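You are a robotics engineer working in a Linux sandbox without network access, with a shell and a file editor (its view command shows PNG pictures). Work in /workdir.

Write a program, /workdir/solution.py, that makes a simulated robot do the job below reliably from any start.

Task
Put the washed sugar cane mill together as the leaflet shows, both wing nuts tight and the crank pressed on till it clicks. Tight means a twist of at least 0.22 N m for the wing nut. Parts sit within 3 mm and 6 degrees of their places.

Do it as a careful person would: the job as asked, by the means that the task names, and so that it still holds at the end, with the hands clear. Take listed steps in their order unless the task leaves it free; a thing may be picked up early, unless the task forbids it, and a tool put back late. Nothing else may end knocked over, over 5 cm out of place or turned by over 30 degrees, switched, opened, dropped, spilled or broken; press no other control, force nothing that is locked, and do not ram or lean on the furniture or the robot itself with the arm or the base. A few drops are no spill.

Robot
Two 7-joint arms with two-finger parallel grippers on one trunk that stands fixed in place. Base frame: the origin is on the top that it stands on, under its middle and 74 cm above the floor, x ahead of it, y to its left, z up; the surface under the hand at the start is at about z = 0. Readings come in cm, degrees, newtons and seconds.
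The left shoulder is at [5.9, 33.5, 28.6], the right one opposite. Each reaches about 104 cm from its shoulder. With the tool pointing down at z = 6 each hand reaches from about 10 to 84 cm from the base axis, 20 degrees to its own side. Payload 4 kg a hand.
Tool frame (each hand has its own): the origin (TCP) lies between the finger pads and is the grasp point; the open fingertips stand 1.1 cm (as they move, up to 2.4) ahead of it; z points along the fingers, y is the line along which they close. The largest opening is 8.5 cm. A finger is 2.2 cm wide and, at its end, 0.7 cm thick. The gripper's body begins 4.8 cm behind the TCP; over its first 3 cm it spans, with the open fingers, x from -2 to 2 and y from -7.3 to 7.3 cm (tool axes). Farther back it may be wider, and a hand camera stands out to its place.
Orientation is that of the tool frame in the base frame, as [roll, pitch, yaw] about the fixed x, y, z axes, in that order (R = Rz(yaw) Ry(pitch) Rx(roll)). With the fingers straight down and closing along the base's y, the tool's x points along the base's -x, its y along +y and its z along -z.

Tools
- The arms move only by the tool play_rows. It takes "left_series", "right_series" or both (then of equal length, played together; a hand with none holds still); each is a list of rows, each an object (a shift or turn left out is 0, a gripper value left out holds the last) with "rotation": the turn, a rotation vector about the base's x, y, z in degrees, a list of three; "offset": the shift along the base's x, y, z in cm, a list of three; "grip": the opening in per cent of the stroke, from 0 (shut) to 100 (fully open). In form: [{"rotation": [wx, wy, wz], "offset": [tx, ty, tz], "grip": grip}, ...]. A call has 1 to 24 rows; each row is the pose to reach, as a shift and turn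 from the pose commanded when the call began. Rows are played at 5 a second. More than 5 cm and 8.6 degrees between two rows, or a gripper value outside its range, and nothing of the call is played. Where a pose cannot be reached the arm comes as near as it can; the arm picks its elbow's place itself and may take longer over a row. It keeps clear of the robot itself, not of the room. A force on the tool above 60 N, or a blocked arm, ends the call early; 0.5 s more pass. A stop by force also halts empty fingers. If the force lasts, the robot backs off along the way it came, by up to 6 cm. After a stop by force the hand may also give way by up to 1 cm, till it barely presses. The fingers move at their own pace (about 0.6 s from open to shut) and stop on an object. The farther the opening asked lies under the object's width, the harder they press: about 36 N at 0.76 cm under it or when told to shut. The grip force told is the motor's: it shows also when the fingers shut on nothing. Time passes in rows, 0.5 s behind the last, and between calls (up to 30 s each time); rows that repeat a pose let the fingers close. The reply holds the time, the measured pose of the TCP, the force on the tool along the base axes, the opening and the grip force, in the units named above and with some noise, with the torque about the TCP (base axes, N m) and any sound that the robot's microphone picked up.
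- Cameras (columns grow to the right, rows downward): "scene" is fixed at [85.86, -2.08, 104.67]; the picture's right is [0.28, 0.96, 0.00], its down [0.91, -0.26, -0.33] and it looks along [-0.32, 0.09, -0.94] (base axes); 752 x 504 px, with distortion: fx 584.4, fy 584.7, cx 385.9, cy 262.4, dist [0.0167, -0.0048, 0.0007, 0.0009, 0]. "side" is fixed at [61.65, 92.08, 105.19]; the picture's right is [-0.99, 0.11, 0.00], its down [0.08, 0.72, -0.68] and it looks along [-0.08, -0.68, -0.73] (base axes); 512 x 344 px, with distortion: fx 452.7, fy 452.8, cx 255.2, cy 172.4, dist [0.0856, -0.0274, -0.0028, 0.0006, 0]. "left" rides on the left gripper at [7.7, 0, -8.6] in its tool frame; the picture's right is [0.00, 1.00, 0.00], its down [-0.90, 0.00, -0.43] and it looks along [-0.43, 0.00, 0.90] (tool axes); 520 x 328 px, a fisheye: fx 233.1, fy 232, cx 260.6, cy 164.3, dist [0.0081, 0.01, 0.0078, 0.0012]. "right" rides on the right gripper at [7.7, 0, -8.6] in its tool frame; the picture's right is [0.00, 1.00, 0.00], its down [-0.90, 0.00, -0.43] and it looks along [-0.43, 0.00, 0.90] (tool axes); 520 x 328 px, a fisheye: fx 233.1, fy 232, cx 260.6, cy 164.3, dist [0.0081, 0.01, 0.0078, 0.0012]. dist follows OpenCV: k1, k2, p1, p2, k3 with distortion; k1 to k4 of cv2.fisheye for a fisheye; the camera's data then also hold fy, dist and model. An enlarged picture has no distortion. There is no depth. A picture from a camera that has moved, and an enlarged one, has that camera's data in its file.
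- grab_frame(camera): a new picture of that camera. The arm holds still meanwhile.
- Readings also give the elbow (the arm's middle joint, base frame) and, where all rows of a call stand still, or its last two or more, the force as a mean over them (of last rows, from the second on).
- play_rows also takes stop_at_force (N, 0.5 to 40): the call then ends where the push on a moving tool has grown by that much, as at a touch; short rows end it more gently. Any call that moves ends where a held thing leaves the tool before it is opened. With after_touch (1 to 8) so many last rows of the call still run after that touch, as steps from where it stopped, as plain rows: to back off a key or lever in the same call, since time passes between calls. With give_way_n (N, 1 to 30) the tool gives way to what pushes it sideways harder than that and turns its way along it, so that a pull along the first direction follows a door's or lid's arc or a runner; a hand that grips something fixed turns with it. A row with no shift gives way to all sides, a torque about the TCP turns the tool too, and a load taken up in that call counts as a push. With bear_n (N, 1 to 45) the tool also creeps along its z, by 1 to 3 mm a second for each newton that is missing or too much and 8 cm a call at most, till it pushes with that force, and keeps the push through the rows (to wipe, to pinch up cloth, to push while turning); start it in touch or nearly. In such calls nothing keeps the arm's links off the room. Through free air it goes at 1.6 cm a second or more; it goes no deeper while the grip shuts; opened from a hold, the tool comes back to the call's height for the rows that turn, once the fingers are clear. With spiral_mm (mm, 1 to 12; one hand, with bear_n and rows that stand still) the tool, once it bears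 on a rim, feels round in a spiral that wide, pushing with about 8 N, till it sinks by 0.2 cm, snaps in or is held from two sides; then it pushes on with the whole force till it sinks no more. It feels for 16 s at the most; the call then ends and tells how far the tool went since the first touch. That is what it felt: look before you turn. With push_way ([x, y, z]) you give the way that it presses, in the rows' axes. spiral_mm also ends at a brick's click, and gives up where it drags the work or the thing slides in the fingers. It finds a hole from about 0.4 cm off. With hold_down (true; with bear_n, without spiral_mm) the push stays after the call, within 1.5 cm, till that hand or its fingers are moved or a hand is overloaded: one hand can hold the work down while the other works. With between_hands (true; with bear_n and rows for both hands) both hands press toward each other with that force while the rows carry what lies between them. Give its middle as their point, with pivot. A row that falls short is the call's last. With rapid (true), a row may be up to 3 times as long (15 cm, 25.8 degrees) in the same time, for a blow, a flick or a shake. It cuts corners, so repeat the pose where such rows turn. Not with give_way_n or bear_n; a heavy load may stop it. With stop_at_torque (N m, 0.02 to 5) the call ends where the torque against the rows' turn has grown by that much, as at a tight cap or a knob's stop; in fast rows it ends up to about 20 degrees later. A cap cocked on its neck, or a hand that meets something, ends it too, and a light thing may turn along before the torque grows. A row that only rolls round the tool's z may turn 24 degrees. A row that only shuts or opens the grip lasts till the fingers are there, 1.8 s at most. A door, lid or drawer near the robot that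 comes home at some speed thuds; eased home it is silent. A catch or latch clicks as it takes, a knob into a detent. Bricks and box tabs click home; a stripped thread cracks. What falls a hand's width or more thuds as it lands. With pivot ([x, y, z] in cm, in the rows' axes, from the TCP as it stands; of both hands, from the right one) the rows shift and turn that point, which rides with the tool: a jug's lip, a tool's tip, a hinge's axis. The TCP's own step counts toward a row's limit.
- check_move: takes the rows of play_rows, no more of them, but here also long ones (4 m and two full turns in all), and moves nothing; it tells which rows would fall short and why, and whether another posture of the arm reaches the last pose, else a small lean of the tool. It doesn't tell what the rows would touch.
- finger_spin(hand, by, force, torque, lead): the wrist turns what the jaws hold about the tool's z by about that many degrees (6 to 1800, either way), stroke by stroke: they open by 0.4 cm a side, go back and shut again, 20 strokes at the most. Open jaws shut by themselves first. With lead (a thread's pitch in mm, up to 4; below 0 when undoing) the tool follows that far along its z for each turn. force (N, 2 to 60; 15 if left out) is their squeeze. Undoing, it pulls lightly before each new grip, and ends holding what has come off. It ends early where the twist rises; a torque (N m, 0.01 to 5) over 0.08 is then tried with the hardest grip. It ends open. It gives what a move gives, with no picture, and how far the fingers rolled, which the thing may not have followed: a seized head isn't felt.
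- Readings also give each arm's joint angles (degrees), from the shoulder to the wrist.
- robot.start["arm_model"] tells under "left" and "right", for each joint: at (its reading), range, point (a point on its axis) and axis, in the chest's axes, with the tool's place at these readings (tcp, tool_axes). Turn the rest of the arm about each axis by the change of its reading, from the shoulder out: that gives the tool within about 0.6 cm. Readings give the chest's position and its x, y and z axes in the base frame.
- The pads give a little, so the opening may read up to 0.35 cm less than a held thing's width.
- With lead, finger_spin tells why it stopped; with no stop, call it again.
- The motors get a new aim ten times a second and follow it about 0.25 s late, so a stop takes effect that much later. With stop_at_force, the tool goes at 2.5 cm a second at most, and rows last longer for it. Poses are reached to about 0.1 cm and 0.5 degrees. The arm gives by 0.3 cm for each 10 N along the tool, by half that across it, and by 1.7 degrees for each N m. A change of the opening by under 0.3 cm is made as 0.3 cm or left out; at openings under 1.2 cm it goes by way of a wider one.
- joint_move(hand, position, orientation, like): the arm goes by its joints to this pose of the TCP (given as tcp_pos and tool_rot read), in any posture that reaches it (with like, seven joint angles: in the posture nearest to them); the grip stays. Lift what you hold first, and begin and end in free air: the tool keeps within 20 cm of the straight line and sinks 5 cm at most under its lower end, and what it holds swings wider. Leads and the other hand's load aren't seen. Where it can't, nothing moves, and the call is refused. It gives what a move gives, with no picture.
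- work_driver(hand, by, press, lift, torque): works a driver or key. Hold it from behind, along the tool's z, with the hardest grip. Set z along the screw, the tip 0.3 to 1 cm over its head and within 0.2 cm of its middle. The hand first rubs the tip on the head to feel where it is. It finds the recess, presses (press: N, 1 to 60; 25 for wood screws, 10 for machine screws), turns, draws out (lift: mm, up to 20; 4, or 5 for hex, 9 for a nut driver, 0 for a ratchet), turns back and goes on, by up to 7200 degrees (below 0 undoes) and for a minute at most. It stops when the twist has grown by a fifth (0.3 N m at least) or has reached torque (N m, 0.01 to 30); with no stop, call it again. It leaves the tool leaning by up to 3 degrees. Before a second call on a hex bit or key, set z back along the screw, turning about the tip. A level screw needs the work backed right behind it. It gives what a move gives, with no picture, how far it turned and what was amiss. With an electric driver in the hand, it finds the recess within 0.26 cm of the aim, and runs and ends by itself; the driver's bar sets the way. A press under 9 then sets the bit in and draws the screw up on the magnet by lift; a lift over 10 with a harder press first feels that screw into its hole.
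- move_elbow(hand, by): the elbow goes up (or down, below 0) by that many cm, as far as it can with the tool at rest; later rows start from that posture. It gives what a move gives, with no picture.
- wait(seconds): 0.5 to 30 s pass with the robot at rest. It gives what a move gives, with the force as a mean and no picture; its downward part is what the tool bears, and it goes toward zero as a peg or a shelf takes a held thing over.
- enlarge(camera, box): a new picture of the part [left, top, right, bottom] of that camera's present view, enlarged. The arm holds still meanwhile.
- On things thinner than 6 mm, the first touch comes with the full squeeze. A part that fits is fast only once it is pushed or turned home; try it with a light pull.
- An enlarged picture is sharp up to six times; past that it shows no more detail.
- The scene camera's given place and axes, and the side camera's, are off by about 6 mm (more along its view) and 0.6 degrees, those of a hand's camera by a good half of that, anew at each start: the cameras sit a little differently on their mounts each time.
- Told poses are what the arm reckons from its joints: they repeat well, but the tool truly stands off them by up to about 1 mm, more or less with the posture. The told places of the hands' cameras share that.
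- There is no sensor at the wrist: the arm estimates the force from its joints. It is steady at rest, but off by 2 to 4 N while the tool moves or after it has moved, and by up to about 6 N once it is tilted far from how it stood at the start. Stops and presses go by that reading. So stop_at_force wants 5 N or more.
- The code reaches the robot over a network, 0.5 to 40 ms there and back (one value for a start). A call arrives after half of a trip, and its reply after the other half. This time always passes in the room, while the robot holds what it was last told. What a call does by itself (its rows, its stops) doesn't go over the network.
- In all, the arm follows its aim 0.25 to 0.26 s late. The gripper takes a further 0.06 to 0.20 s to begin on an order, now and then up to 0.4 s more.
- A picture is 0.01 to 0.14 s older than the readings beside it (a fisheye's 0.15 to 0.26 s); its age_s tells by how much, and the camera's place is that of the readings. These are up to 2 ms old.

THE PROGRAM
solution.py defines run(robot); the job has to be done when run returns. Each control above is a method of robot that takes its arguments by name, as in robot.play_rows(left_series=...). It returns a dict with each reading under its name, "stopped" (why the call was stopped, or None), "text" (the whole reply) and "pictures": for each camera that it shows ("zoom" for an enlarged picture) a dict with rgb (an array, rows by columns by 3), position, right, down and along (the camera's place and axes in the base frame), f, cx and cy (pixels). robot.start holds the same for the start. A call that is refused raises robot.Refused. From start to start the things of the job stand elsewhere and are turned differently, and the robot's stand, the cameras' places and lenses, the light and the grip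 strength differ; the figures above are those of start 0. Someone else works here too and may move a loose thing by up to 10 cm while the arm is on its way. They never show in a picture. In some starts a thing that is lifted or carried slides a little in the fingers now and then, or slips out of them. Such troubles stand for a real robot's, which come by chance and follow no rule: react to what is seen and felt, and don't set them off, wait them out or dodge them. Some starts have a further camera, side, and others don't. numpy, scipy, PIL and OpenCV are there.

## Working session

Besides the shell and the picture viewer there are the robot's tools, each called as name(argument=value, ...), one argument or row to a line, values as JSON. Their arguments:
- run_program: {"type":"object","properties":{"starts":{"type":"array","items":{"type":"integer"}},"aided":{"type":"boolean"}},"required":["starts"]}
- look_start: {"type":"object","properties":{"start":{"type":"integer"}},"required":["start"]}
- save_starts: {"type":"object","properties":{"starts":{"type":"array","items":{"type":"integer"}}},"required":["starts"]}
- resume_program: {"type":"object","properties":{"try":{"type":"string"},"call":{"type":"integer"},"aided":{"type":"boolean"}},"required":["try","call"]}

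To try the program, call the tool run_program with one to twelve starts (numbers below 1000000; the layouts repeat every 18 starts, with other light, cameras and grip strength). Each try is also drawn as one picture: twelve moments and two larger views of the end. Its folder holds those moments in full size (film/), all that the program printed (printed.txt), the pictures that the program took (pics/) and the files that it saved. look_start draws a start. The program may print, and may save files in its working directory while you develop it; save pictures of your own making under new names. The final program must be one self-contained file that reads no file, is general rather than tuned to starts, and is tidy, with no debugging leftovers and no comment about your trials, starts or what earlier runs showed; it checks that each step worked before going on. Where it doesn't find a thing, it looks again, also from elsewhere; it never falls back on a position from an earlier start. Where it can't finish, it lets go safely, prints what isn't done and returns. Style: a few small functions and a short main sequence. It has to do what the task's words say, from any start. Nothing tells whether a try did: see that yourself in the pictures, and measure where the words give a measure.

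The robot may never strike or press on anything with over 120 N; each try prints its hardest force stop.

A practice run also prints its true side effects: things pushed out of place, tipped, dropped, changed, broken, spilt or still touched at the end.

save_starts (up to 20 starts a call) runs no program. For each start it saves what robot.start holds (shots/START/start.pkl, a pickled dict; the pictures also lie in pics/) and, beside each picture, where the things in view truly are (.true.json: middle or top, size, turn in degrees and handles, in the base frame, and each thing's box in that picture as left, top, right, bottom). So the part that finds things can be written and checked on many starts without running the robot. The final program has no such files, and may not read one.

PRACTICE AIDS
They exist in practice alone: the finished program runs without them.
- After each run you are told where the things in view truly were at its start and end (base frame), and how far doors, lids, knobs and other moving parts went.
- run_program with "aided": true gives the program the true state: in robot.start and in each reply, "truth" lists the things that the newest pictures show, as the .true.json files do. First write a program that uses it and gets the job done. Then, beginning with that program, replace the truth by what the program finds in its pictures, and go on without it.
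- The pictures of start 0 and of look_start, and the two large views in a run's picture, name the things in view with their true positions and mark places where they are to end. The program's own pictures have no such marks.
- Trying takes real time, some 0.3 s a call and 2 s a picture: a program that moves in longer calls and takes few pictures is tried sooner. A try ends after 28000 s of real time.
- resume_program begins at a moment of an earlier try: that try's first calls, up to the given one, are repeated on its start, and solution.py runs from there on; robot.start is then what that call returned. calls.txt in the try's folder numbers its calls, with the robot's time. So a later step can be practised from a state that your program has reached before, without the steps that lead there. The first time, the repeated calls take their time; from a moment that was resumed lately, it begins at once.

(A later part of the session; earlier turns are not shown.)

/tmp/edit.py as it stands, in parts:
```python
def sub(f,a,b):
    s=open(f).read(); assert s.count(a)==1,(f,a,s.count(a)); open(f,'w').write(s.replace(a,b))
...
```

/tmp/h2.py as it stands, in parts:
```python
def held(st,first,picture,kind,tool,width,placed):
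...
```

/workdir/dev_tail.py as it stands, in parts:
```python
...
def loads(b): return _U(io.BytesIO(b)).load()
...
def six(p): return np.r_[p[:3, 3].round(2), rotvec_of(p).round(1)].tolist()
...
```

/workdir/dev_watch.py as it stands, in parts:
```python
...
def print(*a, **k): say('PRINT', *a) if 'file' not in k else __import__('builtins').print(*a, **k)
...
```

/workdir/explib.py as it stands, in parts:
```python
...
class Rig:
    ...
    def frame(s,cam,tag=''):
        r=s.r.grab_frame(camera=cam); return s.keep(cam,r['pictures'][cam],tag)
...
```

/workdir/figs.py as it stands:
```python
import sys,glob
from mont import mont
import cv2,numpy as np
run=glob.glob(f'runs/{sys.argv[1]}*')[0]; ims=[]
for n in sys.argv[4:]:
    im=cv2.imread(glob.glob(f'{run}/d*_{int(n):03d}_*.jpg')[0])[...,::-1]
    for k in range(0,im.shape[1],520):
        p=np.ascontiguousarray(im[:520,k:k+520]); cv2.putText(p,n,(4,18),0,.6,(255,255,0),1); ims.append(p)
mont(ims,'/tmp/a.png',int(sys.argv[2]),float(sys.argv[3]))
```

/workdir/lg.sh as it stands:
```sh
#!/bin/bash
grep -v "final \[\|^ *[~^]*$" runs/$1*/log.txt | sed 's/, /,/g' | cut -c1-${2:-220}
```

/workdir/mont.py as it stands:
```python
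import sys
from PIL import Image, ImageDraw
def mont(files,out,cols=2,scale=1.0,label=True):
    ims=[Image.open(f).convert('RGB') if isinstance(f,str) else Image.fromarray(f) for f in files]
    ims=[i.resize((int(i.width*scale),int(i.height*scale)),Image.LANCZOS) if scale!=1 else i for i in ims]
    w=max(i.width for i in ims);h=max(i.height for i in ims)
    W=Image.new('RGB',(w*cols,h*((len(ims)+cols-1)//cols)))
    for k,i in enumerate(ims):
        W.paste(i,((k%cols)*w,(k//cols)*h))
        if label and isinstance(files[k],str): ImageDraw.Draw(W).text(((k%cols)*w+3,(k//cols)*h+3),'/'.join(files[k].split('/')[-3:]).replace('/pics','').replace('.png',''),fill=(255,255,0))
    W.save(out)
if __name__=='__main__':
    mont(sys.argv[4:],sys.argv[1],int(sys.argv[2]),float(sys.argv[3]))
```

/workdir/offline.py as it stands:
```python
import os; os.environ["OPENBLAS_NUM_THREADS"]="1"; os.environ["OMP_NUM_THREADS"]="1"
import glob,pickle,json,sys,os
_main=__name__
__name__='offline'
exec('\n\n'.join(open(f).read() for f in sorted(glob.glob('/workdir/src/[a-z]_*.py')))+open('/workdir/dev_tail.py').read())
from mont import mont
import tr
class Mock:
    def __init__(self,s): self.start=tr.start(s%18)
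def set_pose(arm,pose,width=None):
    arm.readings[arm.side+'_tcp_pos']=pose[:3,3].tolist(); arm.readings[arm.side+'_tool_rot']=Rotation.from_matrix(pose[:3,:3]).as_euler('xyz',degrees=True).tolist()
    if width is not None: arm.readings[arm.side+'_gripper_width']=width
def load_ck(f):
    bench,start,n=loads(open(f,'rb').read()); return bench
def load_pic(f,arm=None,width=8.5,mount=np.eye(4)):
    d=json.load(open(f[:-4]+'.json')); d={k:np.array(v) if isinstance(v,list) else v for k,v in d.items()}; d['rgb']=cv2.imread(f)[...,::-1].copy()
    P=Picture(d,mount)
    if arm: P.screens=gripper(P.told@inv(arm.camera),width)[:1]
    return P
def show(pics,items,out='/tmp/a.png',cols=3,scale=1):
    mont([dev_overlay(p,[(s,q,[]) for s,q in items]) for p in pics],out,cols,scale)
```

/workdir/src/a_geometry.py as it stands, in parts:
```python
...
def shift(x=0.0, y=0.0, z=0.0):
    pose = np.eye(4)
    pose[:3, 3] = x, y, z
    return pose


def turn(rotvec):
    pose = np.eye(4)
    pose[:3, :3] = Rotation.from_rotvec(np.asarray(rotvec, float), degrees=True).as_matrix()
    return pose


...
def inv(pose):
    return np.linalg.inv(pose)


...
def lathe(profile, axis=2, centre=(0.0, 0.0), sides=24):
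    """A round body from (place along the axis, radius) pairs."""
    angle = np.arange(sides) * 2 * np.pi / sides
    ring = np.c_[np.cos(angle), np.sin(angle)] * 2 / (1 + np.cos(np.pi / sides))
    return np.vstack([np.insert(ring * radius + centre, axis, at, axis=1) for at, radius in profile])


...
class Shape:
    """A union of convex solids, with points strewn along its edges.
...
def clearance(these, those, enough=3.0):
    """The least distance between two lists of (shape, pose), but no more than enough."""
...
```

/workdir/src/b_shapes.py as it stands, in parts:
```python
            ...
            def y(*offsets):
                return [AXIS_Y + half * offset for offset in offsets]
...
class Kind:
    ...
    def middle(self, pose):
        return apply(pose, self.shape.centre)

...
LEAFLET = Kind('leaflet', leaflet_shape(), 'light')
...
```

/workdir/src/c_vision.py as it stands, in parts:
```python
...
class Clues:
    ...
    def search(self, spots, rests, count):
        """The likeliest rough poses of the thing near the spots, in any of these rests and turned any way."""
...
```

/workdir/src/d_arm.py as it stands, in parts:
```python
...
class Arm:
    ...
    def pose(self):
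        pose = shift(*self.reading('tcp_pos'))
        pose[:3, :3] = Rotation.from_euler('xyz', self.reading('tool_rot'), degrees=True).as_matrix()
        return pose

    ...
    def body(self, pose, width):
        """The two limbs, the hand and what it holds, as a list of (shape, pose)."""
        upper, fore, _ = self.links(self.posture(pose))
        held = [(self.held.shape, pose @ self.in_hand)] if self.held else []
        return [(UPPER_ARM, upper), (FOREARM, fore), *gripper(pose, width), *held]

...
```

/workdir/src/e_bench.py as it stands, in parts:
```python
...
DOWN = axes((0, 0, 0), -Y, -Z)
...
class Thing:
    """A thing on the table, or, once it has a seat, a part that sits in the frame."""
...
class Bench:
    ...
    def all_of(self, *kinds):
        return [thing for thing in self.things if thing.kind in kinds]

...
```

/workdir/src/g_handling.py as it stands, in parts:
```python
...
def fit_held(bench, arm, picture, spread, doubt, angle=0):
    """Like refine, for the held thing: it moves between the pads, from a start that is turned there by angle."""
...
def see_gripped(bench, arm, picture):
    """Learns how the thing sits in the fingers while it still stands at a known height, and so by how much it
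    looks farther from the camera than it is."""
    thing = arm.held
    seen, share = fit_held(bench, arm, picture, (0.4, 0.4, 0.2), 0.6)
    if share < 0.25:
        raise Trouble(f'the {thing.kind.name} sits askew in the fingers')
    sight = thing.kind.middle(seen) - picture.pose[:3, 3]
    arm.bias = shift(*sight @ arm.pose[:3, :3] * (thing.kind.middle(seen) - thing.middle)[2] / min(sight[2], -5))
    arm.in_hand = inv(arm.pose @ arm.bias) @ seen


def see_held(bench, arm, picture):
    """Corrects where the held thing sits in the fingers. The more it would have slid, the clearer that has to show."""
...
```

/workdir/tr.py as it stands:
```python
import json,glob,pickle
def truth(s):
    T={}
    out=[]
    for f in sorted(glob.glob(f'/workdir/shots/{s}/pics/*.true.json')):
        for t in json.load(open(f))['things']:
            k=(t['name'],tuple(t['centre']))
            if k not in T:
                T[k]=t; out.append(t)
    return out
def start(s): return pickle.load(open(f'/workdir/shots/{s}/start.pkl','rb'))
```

```bash
cd /workdir && cat > /tmp/g2.py <<'E'
import glob,re,ast,collections,numpy as np
R=collections.defaultdict(list)
for f in sorted(glob.glob('runs/03[4-9]*/log.txt')+glob.glob('runs/04*/log.txt')):
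    L=open(f).read().split('\n')
    for k,l in enumerate(L):
        m=re.search(r'held (.*) moved (\[.*?\]) (\[.*?\]) fig (\d+) toolerr (\[.*?\]) bias (\S+) err (\[.*?\])',l)
        if m and 'shut to' not in L[k-1]:
            ro,mv,te,e=(np.array(ast.literal_eval(m[i])) for i in (2,3,5,7))
            if te.any(): R[m[1]].append((f[5:-8],int(m[4]),mv,te,ro,e,[x for x in L[k+1:k+4] if 'first touch' in x or 'PRINT' in x]))
for k,v in R.items():
    te=np.array([x[3] for x in v])
    print(k,len(v),np.percentile(np.abs(te),[50,90,100],axis=0).round(2).tolist())
    for x in v:
        if np.abs(x[3]).max()>0.28: print('     ',x[0],x[1],'moved',x[2],x[4],'toolerr',x[3],[y[:90] for y in x[6]])
E
python3 /tmp/g2.py | cut -c1-220; grep -A1 "first touch" runs/03[4-9]*/log.txt runs/04*/log.txt | grep -v '^--' | sed 's/runs.//; s/log.txt//; s/stopped in row . (.* hand): //; s/play_rows the .* tool went since the first touch//; s/the commanded pose is now the measured one//' | cut -c1-170 | head -70
```

```text
juice pan 79 [[0.06, 0.04, 0.11], [0.1, 0.12, 0.2], [0.15, 0.2, 0.38]]
      034_start55 15 moved [-0.01 -0.01 -0.  ] [ 0. -0.  0.] toolerr [-0.09  0.07  0.3 ] []
      034_start55 17 moved [-0.02  0.   -0.01] [-0.  -0.   0.1] toolerr [-0.09  0.11  0.32] []
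      040_start85 17 moved [-0.15  0.01  0.92] [-0.1 -0.9  0.1] toolerr [-0.12  0.02  0.36] []
      040_start85 19 moved [-0.01  0.    0.01] [-0.1 -0.  -0. ] toolerr [-0.09  0.02  0.38] []
bearing block 97 [[0.04, 0.03, 0.06], [0.09, 0.09, 0.22], [0.15, 0.21, 0.65]]
      034_start54 84 moved [0.02 0.   0.01] [ 0. -0.  0.] toolerr [ 0.07 -0.02 -0.46] []
      034_start55 67 moved [-0.03 -0.   -0.85] [-0. -0.  0.] toolerr [-0.1   0.03  0.65] []
drive roller 44 [[0.08, 0.03, 0.05], [0.18, 0.08, 0.12], [0.32, 0.09, 0.2]]
      041_start83 57 moved [ 0. -0.  0.] [ 0. -0. -0.] toolerr [-0.32  0.01  0.05] []
      041_start83 59 moved [ 0.01 -0.    0.  ] [ 0.  0. -0.] toolerr [-0.3  -0.08  0.11] ['[372 266s]     play_rows the left tool went since the first touch: [-0.05, 0.2, -0.01]']
top plate 74 [[0.05, 0.03, 0.08], [0.12, 0.07, 1.41], [0.29, 0.37, 1.64]]
      040_start75 99 moved [-0.   -0.02  0.05] [0.  0.3 0.2] toolerr [0.05 0.04 0.41] []
      040_start75 101 moved [-0. -0. -0.] [0. 0. 0.] toolerr [0.05 0.03 0.44] ['[396 543s]     play_rows the right tool went since the first touch: [-0.03, 0.03, -0.01] s', '[396 543s] PRINT fit_part: the top plate does 
      040_start75 117 moved [-0.01 -0.03  0.06] [0.  0.2 0.2] toolerr [-0.28  0.    0.43] []
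      040_start75 119 moved [-0.01 -0.   -0.  ] [0. 0. 0.] toolerr [-0.29  0.02  0.47] ['[466 603s]     play_rows the right tool went since the first touch: [-0.22, 0.15, -1.22] s', '[466 603s] PRINT fit_part: the top pl
      042_start75 12 moved [-0.01 -0.01  0.64] [ 0.  -0.1  0. ] toolerr [0.21 0.31 1.34] []
      042_start75 14 moved [-0.01 -0.   -0.  ] [0. 0. 0.] toolerr [0.28 0.37 1.4 ] []
      046_start75 67 moved [-0.01 -0.    0.01] [-0. -0. -0.] toolerr [-0.09 -0.02  1.62] []
      046_start75 69 moved [ 0.   -0.    0.01] [-0. -0.  0.] toolerr [-0.02 -0.02  1.64] ['[547 198s]     play_rows the right tool went since the first touch: [-0.05, 0.11, -0.03]', '[547 198s] PRINT fit_part: the top pl
      046_start75 76 moved [-0.01 -0.01  0.01] [-0.  -0.1 -0. ] toolerr [ 0.09 -0.01  1.45] []
      046_start75 78 moved [-0.01 -0.    0.01] [-0. -0. -0.] toolerr [ 0.09 -0.02  1.5 ] ['[587 243s]     play_rows the right tool went since the first touch: [-0.1, 0.05, -0.06]', '[587 243s] PRINT fit_part: the top pla
      046_start75 85 moved [-0.01 -0.    0.02] [-0.  -0.1  0. ] toolerr [ 0.05 -0.05  1.46] []
      046_start75 87 moved [-0.   -0.    0.01] [ 0.  0. -0.] toolerr [ 0.13 -0.04  1.41] ['[627 291s]     play_rows the right tool went since the first touch: [-0.06, 0.06, -0.06]', '[627 291s] PRINT fit_part: the top pl
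      046_start75 94 moved [-0.   -0.    0.02] [-0. -0. -0.] toolerr [0.07 0.03 1.43] []
      046_start75 96 moved [-0.   -0.    0.01] [-0.  0. -0.] toolerr [0.08 0.04 1.43] ['[667 336s]     play_rows the right tool went since the first touch: [-0.12, 0.07, -0.06]', '[667 336s] PRINT fit_part: the top plate
wing nut 80 [[0.06, 0.03, 0.09], [0.15, 0.06, 0.19], [0.53, 0.08, 0.26]]
      049_start121 98 moved [-0.01 -0.01 -0.05] [ 0. -1. -0.] toolerr [-0.53 -0.06 -0.06] []
      049_start121 100 moved [-0.   -0.01 -0.  ] [ 0. -0. -0.] toolerr [-0.53 -0.05 -0.06] ['[430 544s]     play_rows the left tool went since the first touch: [0.56, 0.22, -1.4] stop']
crank 98 [[0.07, 0.04, 0.15], [0.14, 0.09, 0.25], [0.23, 0.17, 0.35]]
      034_start63 144 moved [-0.03  0.03  0.1 ] [-0.  -1.   0.2] toolerr [-0.07  0.02 -0.29] []
      034_start63 148 moved [0.   0.   0.01] [ 0.  -0.1 -0. ] toolerr [-0.1   0.02 -0.33] []
      034_start63 150 moved [-0.   -0.    0.01] [ 0. -0. -0.] toolerr [-0.06 -0.02 -0.35] []
      034_start63 157 moved [-0.02  0.02  0.05] [-0.  -1.   0.1] toolerr [-0.01 -0.02 -0.33] []
      034_start63 159 moved [-0.   -0.    0.01] [ 0. -0. -0.] toolerr [ 0.03 -0.02 -0.35] []
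      034_start63 161 moved [0.   0.   0.01] [ 0. -0. -0.] toolerr [-0.05 -0.05 -0.32] []
      034_start63 163 moved [ 0.   -0.    0.01] [ 0. -0. -0.] toolerr [-0.04 -0.02 -0.34] []
      034_start63 168 moved [-0.09  0.    0.  ] [-0.   0.   0.1] toolerr [-0.1  -0.04 -0.32] []
sieve 50 [[0.04, 0.04, 0.06], [0.08, 0.07, 0.15], [0.13, 0.12, 0.35]]
      040_start77 36 moved [-0.49 -0.   -0.1 ] [-0.  -5.1 -0. ] toolerr [-0.07  0.04  0.3 ] []
      040_start77 38 moved [-0.  0.  0.] [ 0.  0. -0.] toolerr [-0.06  0.01  0.35] ['[189 383s]     play_rows the left tool went since the first touch: [-0.19, 0.11, -0.65] st']
lower roller 46 [[0.04, 0.04, 0.05], [0.11, 0.08, 0.14], [0.17, 0.11, 0.17]]
034_start54/:[1021 1429s]     : [-0.1, 0.09, -0.8] it sank and bears again, or is held from two sides; 
034_start54/-[1021 1429s] let go at [5.29, 1.89, 14.31, -0.5, 0.3, -160.3] z 14.32 force [-0.7, -2.7, 2.6]
034_start55/:[313 413s]     : [-0.03, -0.05, -0.64] it sank and bears again, or is held from two sides; 
034_start55/-[313 413s] PRINT fit_part: the bearing block does not go in
034_start57/:[382 483s]     : [0.08, 0.1, -0.04]
034_start57/-[382 483s] let go at [-0.02, 3.63, 12.94, 0.6, 0.1, -180.0] z 12.95 force [-10.8, 4.0, -0.8]
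034_start58/:[611 762s]     : [0.05, -1.53, -0.23] it sank and bears again, or is held from two sides; 
034_start58/-[612 765s]     play_rows heard: snap
034_start59/:[1506 2084s]     : [-0.01, -1.52, -0.18] it sank and bears again, or is held from two sides; 
034_start59/-[1507 2087s]     play_rows heard: snap
034_start63/:[765 1058s]     : [-0.07, 0.11, -0.79] it sank and bears again, or is held from two sides; 
034_start63/-[765 1058s] let go at [-5.14, 5.64, 14.54, -0.3, 0.3, 169.8] z 14.57 force [0.2, -0.8, 1.4]
037_start66/:[804 1114s]     : [1.29, -0.78, -0.18] it sank and bears again, or is held from two sides; 
037_start66/-[805 1117s]     play_rows heard: snap
037_start67/:[139 356s]     : [0.04, 0.32, -0.01]
037_start67/-[139 356s] PRINT fit_part: the sieve does not go in
037_start67/:[322 527s]     : [-0.06, 0.08, -3.81] it sank and bears again, or is held from two sides; 
037_start67/-[322 527s] let go at [0.13, 3.81, 10.46, -1.0, -0.9, 0.1] z 10.47 force [-1.2, 1.8, -3.4]
037_start68/:[228 439s]     : [-0.02, -0.11, 0.0]
037_start68/-[228 439s] let go at [5.23, 3.8, 11.97, -0.8, -1.9, -0.4] z 11.98 force [1.0, 9.4, 2.1]
037_start71/:[586 893s]     : [-0.09, 0.21, -0.8] hardest press of base, trunk or arm so far: 70 N stops so far: 4 it sank and bears again, or is held from two sides; 
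037_start71/-[586 893s] let go at [-5.08, 5.63, 14.14, -0.7, -0.4, -169.9] z 14.17 force [0.3, 0.8, -0.1]
037_start71/:[778 1122s]     : [0.01, 0.05, -0.03] hardest press of base, trunk or arm so far: 70 N stops so far: 4
037_start71/-[778 1122s] let go at [5.25, 1.88, 14.18, -1.0, 1.1, -171.4] z 14.19 force [0.9, -3.3, 2.0]
037_start72/:[103 307s]     : [0.1, -0.25, -0.01]
037_start72/-[103 307s] let go at [-0.17, -0.25, 1.45, -0.1, -0.1, -0.6] z 1.46 force [4.6, 8.2, 2.6]
037_start72/:[136 347s]     : [-0.15, 0.19, -0.01]
037_start72/-[136 347s] let go at [0.22, -3.71, 1.72, 0.0, -0.0, 0.0] z 1.73 force [0.5, -2.8, 7.2]
037_start72/:[396 613s]     : [0.0, 0.17, -0.8] it sank and bears again, or is held from two sides; 
037_start72/-[396 613s] let go at [-5.05, 5.67, 14.19, 0.2, 0.8, -170.2] z 14.21 force [-1.7, 0.5, 0.7]
037_start73/:[294 562s]     : [0.09, 0.24, 0.0]
037_start73/-[294 562s] let go at [0.3, 3.76, 10.63, -11.6, 0.1, 0.2] z 10.66 force [-6.3, 9.1, 4.3]
037_start73/:[329 596s]     : [-0.12, 0.01, -2.17] it sank and bears again, or is held from two sides; 
037_start73/-[329 596s] let go at [0.05, 3.89, 12.89, -0.6, -0.1, -0.2] z 12.92 force [-0.3, -0.2, 0.0]
037_start73/:[695 1005s]     : [-0.55, -1.38, -0.22] it sank and bears again, or is held from two sides; 
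037_start73/-[696 1009s]     play_rows heard: snap
040_start75/:[326 479s]     : [-0.01, -0.02, -0.03] it sank and bears again, or is held from two sides; 
040_start75/-[326 479s] PRINT fit_part: the top plate does not go in
040_start75/:[361 516s]     : [0.0, 0.02, -0.12]
040_start75/-[361 516s] PRINT fit_part: the top plate does not go in
040_start75/:[396 543s]     : [-0.03, 0.03, -0.01] it sank and bears again, or is held from two sides; 
040_start75/-[396 543s] PRINT fit_part: the top plate does not go in
040_start75/:[431 577s]     : [0.43, -0.07, -0.01]
040_start75/-[431 577s] SLIDE top plate [-0.23, 0.02, -0.06] down in tool [0.0, -0.0, 1.0] at [46.0, -8.0, 16.0] 163.0 11 lower_in
040_start75/:[466 603s]     : [-0.22, 0.15, -1.22] it sank and bears again, or is held from two sides; 
040_start75/-[466 603s] PRINT fit_part: the top plate does not go in
040_start76/:[385 523s]     : [-0.04, 0.06, -0.71] it sank and bears again, or is held from two sides; 
040_start76/-[385 523s] let go at [-5.1, 5.71, 14.19, 0.3, -0.1, -150.2] z 14.21 force [0.7, 0.5, -1.1]
040_start77/:[155 353s]     : [-0.35, 0.19, -0.02]
040_start77/-[155 353s] let go at [0.26, -3.58, 1.8, -0.8, -0.3, 0.4] z 1.83 force [3.9, -1.0, 8.8]
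040_start77/:[189 383s]     : [-0.19, 0.11, -0.65] it sank and bears again, or is held from two sides; 
040_start77/-[189 383s] let go at [0.19, -3.57, 1.95, 1.2, 0.2, -179.8] z 1.95 force [0.7, -1.5, 1.5]
040_start78/:[201 383s]     : [0.07, -0.11, -6.28] it sank and bears again, or is held from two sides; 
040_start78/-[201 383s] let go at [-0.13, 3.83, 6.25, 9.5, -1.3, -0.1] z 6.27 force [-0.8, 1.0, -5.0]
040_start81/:[317 512s]     : [-0.16, 0.12, -0.02]
040_start81/-[317 512s] let go at [0.26, 3.77, 10.54, 3.9, -1.6, 0.9] z 10.58 force [-3.0, -0.1, -0.5]
040_start81/:[816 1237s]     : [1.11, -1.02, -0.11] it sank and bears again, or is held from two sides; 
040_start81/-[817 1240s]     play_rows heard: snap
040_start85/:[861 1283s]     : [0.29, -1.49, -0.22] it sank and bears again, or is held from two sides; 
040_start85/-[862 1286s]     play_rows heard: snap
041_start83/:[372 266s]     : [-0.05, 0.2, -0.01]
041_start83/-[372 266s] let go at [0.27, 3.69, 10.5, 23.5, 1.1, -0.3] z 10.56 force [-11.6, -3.8, 1.4]
042_start75/:[325 198s]     : [-0.33, 0.2, -0.11]
042_start75/-[325 198s] PRINT fit_part: the top plate does not go in
046_start75/:[547 198s]     : [-0.05, 0.11, -0.03]
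046_start75/-[547 198s] PRINT fit_part: the top plate does not go in
046_start75/:[587 243s]     : [-0.1, 0.05, -0.06]
046_start75/-[587 243s] PRINT fit_part: the top plate does not go in
046_start75/:[627 291s]     : [-0.06, 0.06, -0.06]
046_start75/-[627 291s] PRINT fit_part: the top plate does not go in
```

```bash
cd /workdir && grep leaflet runs/049_start122/log.txt | head -3; grep -h "\] leaflet" runs/0[34]*/log.txt | sed 's/.*leaflet//' | python3 -c "
import sys,re,ast,numpy as np
E=[ast.literal_eval(re.search(r'err (\[.*?\])',l)[1])+[(lambda m:(float(m[1])-90-float(m[2])+90)%180-90)(re.search(r'yaw (\S+)/(\S+)',l))] for l in sys.stdin if 'err' in l]
E=np.array(E); print(len(E),np.percentile(E,[0,5,50,95,100],axis=0).round(1))"
cat > /tmp/t1.py <<'E'
exec(open('/workdir/offline.py').read())
for z0 in (0,6,9,12):
  U=Shape([np.vstack([lathe([(z0, 5.2+1.8*z0/42)], sides=8) * [1, 1.3+0.4*z0/42, 1], lathe([(42.0, 7.0)], sides=8) * [1, 1.7, 1]])],spacing=1.5)
  out=[]
  for s in (1,4,7,8,14):
    b=loads(open(f'/workdir/benches/{s}.pkl','rb').read())
    b=b[0] if isinstance(b,tuple) else b
    L=b.all_of(LEAFLET)[0]
    for arm in b.arms:
        c=[clearance([(U,arm.body(shift(*b.frame.middle+[0,0,z])@turn(Z*y)@DOWN@turn(Y*l),8.5)[0][1])],[(L.shape,L.pose)],9) for z in (0,22) for y in range(0,360,90) for l in (0,30)]
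        out.append(f'{min(c):.1f}-{max(c):.1f}')
  print(z0,out)
E
python3 /tmp/t1.py
```

```text
[17 25s] leaflet err [-0.1, 0.09, -0.16] yaw 88.2/88.0 tilt 0.0/0 (call 17)
62 [[ -0.9  -0.6  -0.2 -90. ]
 [ -0.4  -0.5  -0.2 -89.9]
 [ -0.   -0.   -0.2  89.2]
 [  0.5   0.7  -0.2  89.8]
 [  0.6   0.8  -0.2  89.9]]
0 ['0.9-5.3', '4.7-9.0', '2.1-9.0', '0.8-3.5', '3.5-9.0', '1.6-4.9', '4.1-6.5', '0.4-4.3', '1.0-2.9', '4.9-9.0']
6 ['0.9-6.9', '4.7-9.0', '2.2-9.0', '0.9-5.3', '3.4-9.0', '1.6-7.3', '4.1-7.7', '0.5-5.4', '1.2-5.4', '4.9-9.0']
9 ['0.8-7.6', '4.8-9.0', '2.2-9.0', '1.2-7.8', '3.3-9.0', '1.6-7.8', '4.3-9.0', '0.5-6.6', '1.8-7.9', '4.9-9.0']
12 ['0.9-8.7', '4.8-9.0', '2.2-9.0', '2.8-9.0', '3.4-9.0', '1.6-9.0', '5.4-9.0', '1.1-8.9', '3.3-9.0', '4.7-9.0']
```

```bash
cd /workdir && ./lg.sh 049_start121 230 | awk -F'[][ ]' '$2>=160 && $2<=200'; cat runs/047_start120/printed.txt; grep -l "no hand has a grip" runs/0[34]*/log.txt | while read f; do echo $f $(grep -h "no hand has a grip" $f | cut -c1-90 | head -3); done
```

```text
[162 211s]    seen_in ['sieve'] moved [0.02,-0.0,-0.11,-0.5,-0.4,-0.0] share 0.85 fig 30 err [0.02,0.02,-0.09] yaw 109.5/-70.0 tilt 0.7/0 (call 162)
[162 211s] CHECKPOINT sieve
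[170 218s] sightings lower roller [(1.77,0.52),(1.13,0.29),(1.06,0.31),(1.02,0.26),(0.87,0.22),(0.87,0.27)] err [0.16,0.06,-0.04] yaw 128.5/-144.0 tilt 0.9/90 (call 170)
[175 225s] sightings lower roller [(1.77,0.52),(1.76,0.51),(1.75,0.52),(1.75,0.52),(1.66,0.51),(1.6,0.47),(1.56,0.51),(1.55,0.49),(1.51,0.45),(1.47,0.48),(1.39,0.43),(1.37,0.43),(1.32,0.36),(1.28,0.37),(1.2,0.34),(1.01,0.29),(1.0,
[175 238s] PRINT fit_part: no hand has a grip for the lower roller
[180 247s] sightings lower roller [(1.77,0.53),(1.08,0.31),(1.02,0.27),(0.97,0.31),(0.95,0.24),(0.72,0.28)] err [0.15,0.07,-0.04] yaw -51.5/-144.0 tilt 1.4/90 (call 180)
[185 256s] sightings lower roller [(1.86,0.51),(1.84,0.54),(1.84,0.54),(1.82,0.54),(1.65,0.5),(1.64,0.49),(1.62,0.51),(1.62,0.49),(1.6,0.49),(1.6,0.48),(1.58,0.5),(1.56,0.45),(1.54,0.45),(1.41,0.45),(1.26,0.39),(1.03,0.28),(0.94,0
[185 257s] plan lower roller left grip 1 final True pick [-13.0,36.0,131.0,-36.0,35.0,-108.0] put [-52.0,41.0,93.0,17.0,43.0,6.0] [42.91,-4.6,6.37]
[191 263s]    <genexpr> ['lower roller'] moved [-0.03,-0.15,-0.01,1.5,0.0,-1.8] share 0.5 fig 33 err [0.03,0.0,-0.05] yaw -53.5/-144.0 tilt 1.1/90 (call 191)
[191 264s]    <genexpr> ['lower roller'] moved [-0.03,-0.15,-0.01,0.4,0.0,-1.8] share 0.5 fig 34 err [0.03,0.0,-0.05] yaw -53.5/-144.0 tilt 0.8/90 (call 191)
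[191 264s]    grasp ['lower roller'] moved [-0.01,-0.01,-0.0,-3.2,0.0,0.0] share 0.68 fig 35 err [0.02,0.0,-0.06] yaw -53.5/-144.0 tilt 2.4/90 (call 191)
[194 266s]    shut to 4.0 [0.1,0.0,2.7]
[196 268s]    held lower roller moved [-0.0,0.0,0.1] [-0.02,0.01,-0.0] fig 36 toolerr [0.01,0.03,0.02] bias 0.03 err [0.0,0.03,-0.03] yaw -53.4/-144.0 tilt 27.5/90 (call 196)
[197 269s] taken lower roller width 4.0 force 32.8 [0.3,0.6,-3.8] in hand [-0.02,0.07,-0.0,2.4,0.0,0.1]
fit_part: no hand has a grip for the lower roller
The mill is put together: both wing nuts are tight and the crank has clicked on.
runs/034_start54/log.txt [412 541s] PRINT fit_part: no hand has a grip for the bearing block [417 576s] PRINT fit_part: no hand has a grip for the bearing block [422 613s] PRINT fit_part: no hand has a grip for the bearing block
runs/034_start63/log.txt [385 510s] PRINT fit_part: no hand has a grip for the bearing block [390 546s] PRINT fit_part: no hand has a grip for the bearing block [395 583s] PRINT fit_part: no hand has a grip for the bearing block
runs/042_start75/log.txt [344 216s] PRINT fit_part: no hand has a grip for the top plate [354 233s] PRINT fit_part: no hand has a grip for the top plate [364 252s] PRINT fit_part: no hand has a grip for the top plate
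runs/049_start121/log.txt [175 238s] PRINT fit_part: no hand has a grip for the lower roller
```

```bash
cd /workdir && ls runs/049_start121/d017*inspect* runs/049_start121/d018*inspect*; python3 figs.py 049_start121 4 0.7 31 32; grep "\[175" runs/049_start121/log.txt | head -1 | tail -c 200; grep -h "sightings lower\|sightings drive" runs/04*/log.txt | grep -v "^\[[0-9][0-9] " | sed 's/\].*\[(/ /; s/),.*//' | awk '{print $4}' | sort -n | awk '{a[NR]=$1} END{for(i=0;i<=10;i++) printf "%s ",a[1+int((NR-1)*i/10)]; print NR}'
```

```text
runs/049_start121/d0175_031_inspect.jpg
runs/049_start121/d0185_032_inspect.jpg
7, 0.43), (1.32, 0.36), (1.28, 0.37), (1.2, 0.34), (1.01, 0.29), (1.0, 0.33), (0.85, 0.25), (0.85, 0.2), (0.84, 0.23), (0.75, 0.29)] err [-0.23, 0.43, -0.79] yaw -53.6/-144.0 tilt 178.7/90 (call 175)
0.46 0.48 0.49 0.51 0.52 0.55 0.57 0.58 0.59 0.64 0.72 33
```

View /tmp/a.png

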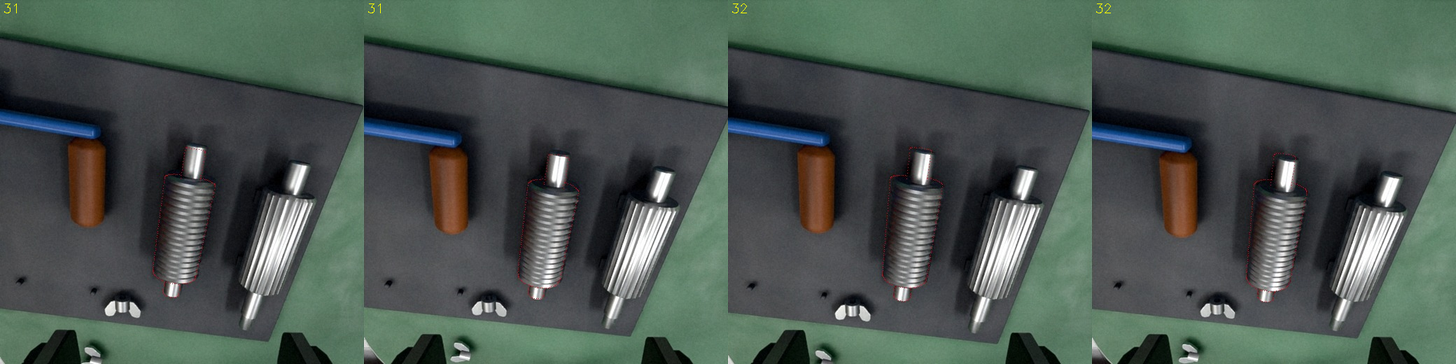

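```bash
cd /workdir && cat > t_gripped.py <<'E'
exec(open('/workdir/offline.py').read())
import re,ast,collections
R=collections.defaultdict(list)
class A: pass
for f in sorted(glob.glob('runs/03[4-9]*/log.txt')+glob.glob('runs/04*/log.txt')):
    L=open(f).read().split('\n')
    for k,l in enumerate(L):
        m=re.search(r'held (.*) moved (\[.*?\]) (\[.*?\]) fig (\d+) toolerr',l)
        if m and 'shut to' in L[k-1]:
            try: pic,kind,pose,before,width,placed,t,*_=loads(open(f[:-7]+'h%03d.pkl'%int(m[4]),'rb').read())
            except Exception as e: continue
            if not t: continue
            arm,bench=A(),A(); arm.pose,arm.in_hand,arm.width,arm.bias=pose,before,width,np.eye(4); arm.held=Thing(kind,pose@before); bench.placed=lambda:placed
            out=[]
            for spread,doubt in (((0.4,0.4,0.2),0.6),((0.1,0.1,0.2),0.15),((0.15,0.15,0.2),0.3)):
                seen,share=fit_held(bench,arm,pic,spread,doubt)
                sight=kind.middle(seen)-pic.pose[:3,3]
                bias=sight*(kind.middle(seen)-arm.held.middle)[2]/min(sight[2],-5)
                e=pose[:3,:3].T@(kind.middle(seen)-bias-t['centre'])
                out.append(np.r_[e,share,np.linalg.norm(kind.middle(seen)-arm.held.middle)])
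            e0=pose[:3,:3].T@(arm.held.middle-t['centre'])
            if abs(e0[2])<0.25: R[kind.name].append((f[5:-8],m[4],np.array(out),e0))
for k,v in R.items():
    o=np.array([x[2] for x in v]); e0=np.array([x[3] for x in v])
    print(k,len(v),'none',np.percentile(np.hypot(e0[:,0],e0[:,1]),[50,90,100]).round(2))
    for j in range(o.shape[1]): print('   ',j,np.percentile(np.hypot(o[:,j,0],o[:,j,1]),[50,90,100]).round(2),'share',np.percentile(o[:,j,3],[0,10,50]).round(2),'move',np.percentile(o[:,j,4],[50,90,100]).round(2))
    for x in v:
        if x[2][0,4]>0.35 or x[2][0,3]>x[2][1,3]+0.1: print('       ',x[0],x[1],x[3].round(2),x[2].round(2).tolist())
E
time python3 t_gripped.py 2>&1 | cut -c1-200
```

```text
juice pan 25 none [0.12 0.16 0.2 ]
    0 [0.1  0.15 0.18] share [0.57 0.63 0.68] move [0.11 0.2  0.26]
    1 [0.09 0.16 0.2 ] share [0.47 0.58 0.69] move [0.1  0.17 0.2 ]
    2 [0.1  0.15 0.18] share [0.57 0.64 0.71] move [0.11 0.19 0.25]
        040_start75 10 [ 0.14  0.09 -0.11] [[0.11, -0.05, -0.11, 0.62, 0.26], [0.2, -0.0, -0.1, 0.47, 0.16], [0.1, -0.04, -0.11, 0.63, 0.25]]
sieve 46 none [0.06 0.12 0.18]
    0 [0.06 0.08 0.1 ] share [0.69 0.77 0.8 ] move [0.07 0.13 0.16]
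    1 [0.06 0.08 0.1 ] share [0.68 0.77 0.8 ] move [0.05 0.11 0.13]
    2 [0.06 0.08 0.1 ] share [0.68 0.77 0.8 ] move [0.07 0.11 0.13]
lower roller 21 none [0.09 0.16 0.29]
    0 [0.07 0.15 0.15] share [0.54 0.56 0.63] move [0.08 0.14 0.25]
    1 [0.06 0.12 0.25] share [0.47 0.54 0.61] move [0.06 0.1  0.14]
    2 [0.06 0.12 0.15] share [0.54 0.55 0.62] move [0.08 0.11 0.24]
        037_start70 32 [0.29 0.01 0.09] [[0.14, 0.02, 0.09, 0.62, 0.25], [0.25, 0.02, 0.09, 0.51, 0.04], [0.14, 0.02, 0.09, 0.62, 0.24]]
bearing block 51 none [0.06 0.12 0.2 ]
    0 [0.07 0.12 0.23] share [0.47 0.54 0.63] move [0.07 0.15 0.35]
    1 [0.07 0.12 0.21] share [0.46 0.53 0.62] move [0.06 0.09 0.11]
    2 [0.07 0.12 0.23] share [0.46 0.54 0.63] move [0.06 0.11 0.19]
        037_start74 54 [-0.09  0.09  0.09] [[-0.2, 0.11, 0.09, 0.7, 0.11], [-0.07, 0.12, 0.09, 0.48, 0.06], [-0.2, 0.11, 0.09, 0.7, 0.1]]
        040_start81 44 [-0.01 -0.04  0.01] [[-0.05, -0.0, 0.01, 0.56, 0.35], [0.01, 0.02, 0.01, 0.62, 0.07], [0.01, 0.02, 0.01, 0.61, 0.09]]
drive roller 23 none [0.13 0.21 0.31]
    0 [0.09 0.19 0.38] share [0.4  0.48 0.57] move [0.23 0.38 0.47]
    1 [0.14 0.21 0.3 ] share [0.33 0.44 0.56] move [0.05 0.12 0.14]
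    2 [0.11 0.2  0.36] share [0.43 0.51 0.57] move [0.1  0.22 0.27]
        034_start55 86 [-0.08  0.04 -0.02] [[0.09, 0.06, -0.02, 0.48, 0.37], [-0.06, 0.05, -0.02, 0.53, 0.03], [-0.05, 0.05, -0.02, 0.54, 0.03]]
        034_start57 70 [-0.17 -0.12  0.07] [[0.1, -0.14, 0.07, 0.76, 0.22], [-0.18, -0.14, 0.08, 0.61, 0.05], [0.09, -0.14, 0.07, 0.76, 0.21]]
        034_start57 76 [-0.21 -0.1  -0.01] [[0.03, -0.08, -0.01, 0.4, 0.38], [-0.26, -0.15, -0.01, 0.33, 0.07], [0.09, -0.16, -0.01, 0.5, 0.24]]
        034_start58 64 [ 0.02 -0.08 -0.03] [[0.08, -0.02, -0.01, 0.64, 0.41], [0.03, -0.07, -0.03, 0.59, 0.02], [0.03, -0.07, -0.03, 0.57, 0.02]]
        037_start70 73 [-0.07 -0.09  0.01] [[0.06, -0.03, 0.02, 0.53, 0.47], [-0.09, -0.1, 0.01, 0.58, 0.06], [-0.09, -0.1, 0.01, 0.57, 0.07]]
        040_start76 66 [-0.09 -0.05  0.01] [[0.1, 0.02, 0.03, 0.57, 0.37], [-0.15, -0.05, 0.01, 0.6, 0.05], [-0.15, -0.05, 0.01, 0.6, 0.05]]
        041_start83 55 [-0.13 -0.09  0.02] [[-0.36, -0.09, 0.07, 0.6, 0.24], [-0.15, -0.06, 0.02, 0.42, 0.04], [-0.35, -0.09, 0.06, 0.62, 0.22]]
top plate 43 none [0.05 0.12 0.15]
    0 [0.06 0.13 0.15] share [0.59 0.81 0.87] move [0.06 0.1  0.13]
    1 [0.05 0.13 0.15] share [0.59 0.81 0.87] move [0.06 0.09 0.12]
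    2 [0.05 0.13 0.15] share [0.6  0.81 0.87] move [0.06 0.1  0.13]
wing nut 42 none [0.08 0.13 0.18]
    0 [0.09 0.16 0.52] share [0.38 0.42 0.49] move [0.21 0.38 0.54]
    1 [0.08 0.13 0.18] share [0.34 0.4  0.48] move [0.04 0.08 0.12]
    2 [0.07 0.13 0.19] share [0.38 0.4  0.48] move [0.06 0.11 0.17]
        034_start54 151 [-0.11 -0.07  0.04] [[-0.18, -0.07, 0.04, 0.45, 0.4], [-0.12, -0.07, 0.04, 0.42, 0.01], [-0.12, -0.07, 0.04, 0.42, 0.01]]
        034_start57 105 [-0.06  0.01  0.1 ] [[-0.11, 0.02, 0.1, 0.49, 0.37], [-0.05, 0.04, 0.1, 0.55, 0.04], [-0.05, 0.04, 0.1, 0.55, 0.04]]
        037_start72 96 [-0.02 -0.03  0.15] [[-0.16, -0.05, 0.15, 0.52, 0.38], [-0.12, -0.05, 0.15, 0.46, 0.08], [-0.12, -0.05, 0.15, 0.48, 0.08]]
        040_start85 134 [ 0.   -0.02 -0.11] [[-0.03, -0.03, -0.11, 0.48, 0.24], [-0.0, -0.03, -0.11, 0.37, 0.02], [-0.03, -0.03, -0.11, 0.47, 0.17]]
        041_start83 85 [-0.    0.06  0.02] [[-0.08, 0.08, 0.02, 0.5, 0.39], [-0.02, 0.06, 0.02, 0.41, 0.04], [-0.02, 0.06, 0.02, 0.43, 0.06]]
        041_start83 125 [-0.08  0.07  0.01] [[-0.15, 0.06, 0.01, 0.45, 0.41], [-0.05, 0.06, 0.01, 0.38, 0.04], [-0.05, 0.07, 0.01, 0.38, 0.04]]
        049_start121 96 [ 0.07  0.04 -0.06] [[-0.52, 0.03, -0.07, 0.6, 0.54], [0.09, 0.05, -0.06, 0.51, 0.04], [0.09, 0.05, -0.06, 0.51, 0.05]]
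crank 23 none [0.08 0.12 0.21]
    0 [0.07 0.15 0.32] share [0.7  0.77 0.81] move [0.05 0.1  0.41]
    1 [0.07 0.13 0.14] share [0.48 0.77 0.81] move [0.03 0.07 0.09]
    2 [0.06 0.13 0.21] share [0.53 0.77 0.82] move [0.05 0.09 0.24]
        034_start55 142 [ 0.05 -0.06 -0.14] [[0.25, 0.04, -0.14, 0.7, 0.31], [0.11, -0.03, -0.14, 0.48, 0.05], [0.21, 0.02, -0.14, 0.63, 0.24]]
        034_start55 151 [-0.04  0.04 -0.2 ] [[0.28, 0.16, -0.2, 0.73, 0.41], [-0.05, 0.07, -0.2, 0.52, 0.03], [0.02, 0.05, -0.2, 0.53, 0.16]]
real	1m1.124s
user	0m59.803s
sys	0m0.190s
```

```bash
cd /workdir && cat > t_held.py <<'E'
exec(open('/workdir/offline.py').read())
import re,ast,collections
R=collections.defaultdict(list)
class A: pass
if len(sys.argv)>2: exec(open(sys.argv[2]).read())
for f in sorted(glob.glob('runs/03[4-9]*/log.txt')+glob.glob('runs/04*/log.txt')+glob.glob('runs/05*/log.txt')):
    L=open(f).read().split('\n'); arm=None; slid=False
    for k,l in enumerate(L):
        slid|='SLIDE' in l
        m=re.search(r'held (.*) moved (\[.*?\]) (\[.*?\]) fig (\d+) toolerr (\[.*?\])',l)
        if 'handed over' in l: arm=None
        if not m or sys.argv[1]!='all' and m[1].split()[-1] not in sys.argv[1]: continue
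        try: pic,kind,pose,before,width,placed,t,*_=loads(open(f[:-7]+'h%03d.pkl'%int(m[4]),'rb').read())
        except Exception as e: arm=None; continue
        bench=A(); bench.placed=lambda:placed
        try:
            if 'shut to' in L[k-1]:
                arm=A(); arm.pose,arm.in_hand,arm.width,arm.bias=pose,before,width,np.eye(4); arm.held=Thing(kind,pose@before); slid=False
                if t and abs((arm.held.middle-t['centre'])[2])>0.25: arm=None; continue
                see_gripped(bench,arm,pic); continue
            if arm is None or arm.held.kind is not kind: continue
            arm.pose,arm.width=pose,width; b=arm.in_hand
            see_held(bench,arm,pic)
        except Trouble as e: print('   ',f[5:-8],m[4],e,ast.literal_eval(m[5])); arm=None; continue
        if t: R[kind.name].append((f[5:-8],m[4],arm.held.middle-t['centre'],pose[:3,:3]@np.array(ast.literal_eval(m[5])),slid,six(arm.in_hand@inv(b))[3:]))
for k,v in R.items():
    print(k,len(v))
    for j,n in ((3,'old'),(2,'new')):
        e=np.array([x[j] for x in v]); print('   ',n,np.percentile(np.hypot(e[:,0],e[:,1]),[50,90,100]).round(2),'z',np.percentile(e[:,2],[0,10,50,90,100]).round(2))
    for x in v:
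        if np.hypot(*x[2][:2])>0.25 or abs(x[2][2])>0.3: print('       ',x[0],x[1],x[2].round(2),x[3].round(2),x[4],x[5])
E
python3 - <<'E'
import sys; sys.path.insert(0,'/tmp')
from edit import *
sub('g_handling','fit_held(bench, arm, picture, (0.4, 0.4, 0.2), 0.6)','fit_held(bench, arm, picture, (0.15, 0.15, 0.2), 0.3)')
E
cat /tmp/edit.py; time python3 t_held.py all 2>&1 | cut -c1-200
```

```text
def sub(f,a,b):
    s=open(f).read(); assert s.count(a)==1,(f,a,s.count(a)); open(f,'w').write(s.replace(a,b))
def between_(f,a,b,new):
    s=open(f).read(); i=s.index(a); j=s.index(b,i); open(f,'w').write(s[:i]+new+s[j:])
juice pan 74
    old [0.08 0.16 0.2 ] z [-0.38 -0.21 -0.1   0.09  0.22]
    new [0.08 0.16 0.2 ] z [-0.38 -0.21 -0.1   0.09  0.22]
        034_start55 15 [-0.04  0.11 -0.3 ] [-0.03  0.11 -0.3 ] True [0.0, -0.0, 0.0]
        034_start55 17 [-0.07  0.13 -0.32] [-0.07  0.12 -0.32] True [-0.0, -0.0, 0.1]
        040_start85 17 [ 0.06 -0.1  -0.36] [ 0.06 -0.1  -0.36] True [-0.1, -0.9, 0.1]
        040_start85 19 [ 0.04 -0.07 -0.38] [ 0.04 -0.07 -0.38] True [-0.1, -0.0, -0.0]
bearing block 91
    old [0.07 0.13 0.21] z [-0.65 -0.08  0.03  0.15  0.46]
    new [0.07 0.13 0.21] z [-0.64 -0.08  0.02  0.15  0.46]
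        034_start54 84 [0.05 0.05 0.46] [0.05 0.05 0.46] True [0.0, -0.0, 0.0]
        034_start55 67 [-0.12  0.02 -0.64] [-0.12  0.02 -0.65] True [-0.0, -0.0, 0.0]
drive roller 40
    old [0.09 0.19 0.33] z [-0.2  -0.07  0.02  0.09  0.12]
    new [0.09 0.19 0.33] z [-0.2  -0.07  0.01  0.09  0.12]
        040_start77 76 [ 0.01 -0.27  0.11] [ 0.01 -0.27  0.11] False [-0.0, -1.7, 0.2]
        041_start83 57 [-0.19  0.26  0.01] [-0.19  0.26  0.02] False [0.0, -0.0, -0.0]
        041_start83 59 [-0.11  0.31 -0.04] [-0.12  0.31 -0.04] False [0.0, 0.0, -0.0]
top plate 55
    old [0.06 0.09 0.14] z [-0.22 -0.12 -0.01  0.11  0.15]
    new [0.06 0.09 0.14] z [-0.22 -0.12 -0.01  0.09  0.14]
wing nut 74
    old [0.07 0.15 0.53] z [-0.21 -0.19 -0.06  0.02  0.1 ]
    new [0.07 0.15 0.53] z [-0.21 -0.19 -0.07  0.02  0.1 ]
        049_start121 98 [-0.36  0.39  0.06] [-0.37  0.39  0.06] False [0.0, -1.0, -0.0]
        049_start121 100 [-0.37  0.38  0.05] [-0.37  0.38  0.05] False [0.0, -0.0, -0.0]
crank 79
    old [0.1  0.16 0.29] z [-0.26 -0.23 -0.15 -0.02  0.22]
    new [0.1  0.16 0.29] z [-0.27 -0.23 -0.14 -0.02  0.22]
        034_start55 153 [ 0.16 -0.24  0.22] [ 0.15 -0.24  0.22] False [0.0, -3.6, -0.1]
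sieve 42
    old [0.06 0.11 0.13] z [-0.12 -0.09 -0.01  0.08  0.23]
    new [0.06 0.11 0.13] z [-0.12 -0.09 -0.01  0.08  0.23]
lower roller 40
    old [0.06 0.13 0.19] z [-0.16 -0.08 -0.    0.08  0.12]
    new [0.06 0.13 0.19] z [-0.16 -0.08  0.    0.08  0.12]Traceback (most recent call last):
  File "<stdin>", line 3, in <module>
  File "/tmp/edit.py", line 2, in sub
    s=open(f).read(); assert s.count(a)==1,(f,a,s.count(a)); open(f,'w').write(s.replace(a,b))
      ~~~~^^^
FileNotFoundError: [Errno 2] No such file or directory: 'g_handling'

real	2m59.250s
user	2m56.736s
sys	0m0.560s
```

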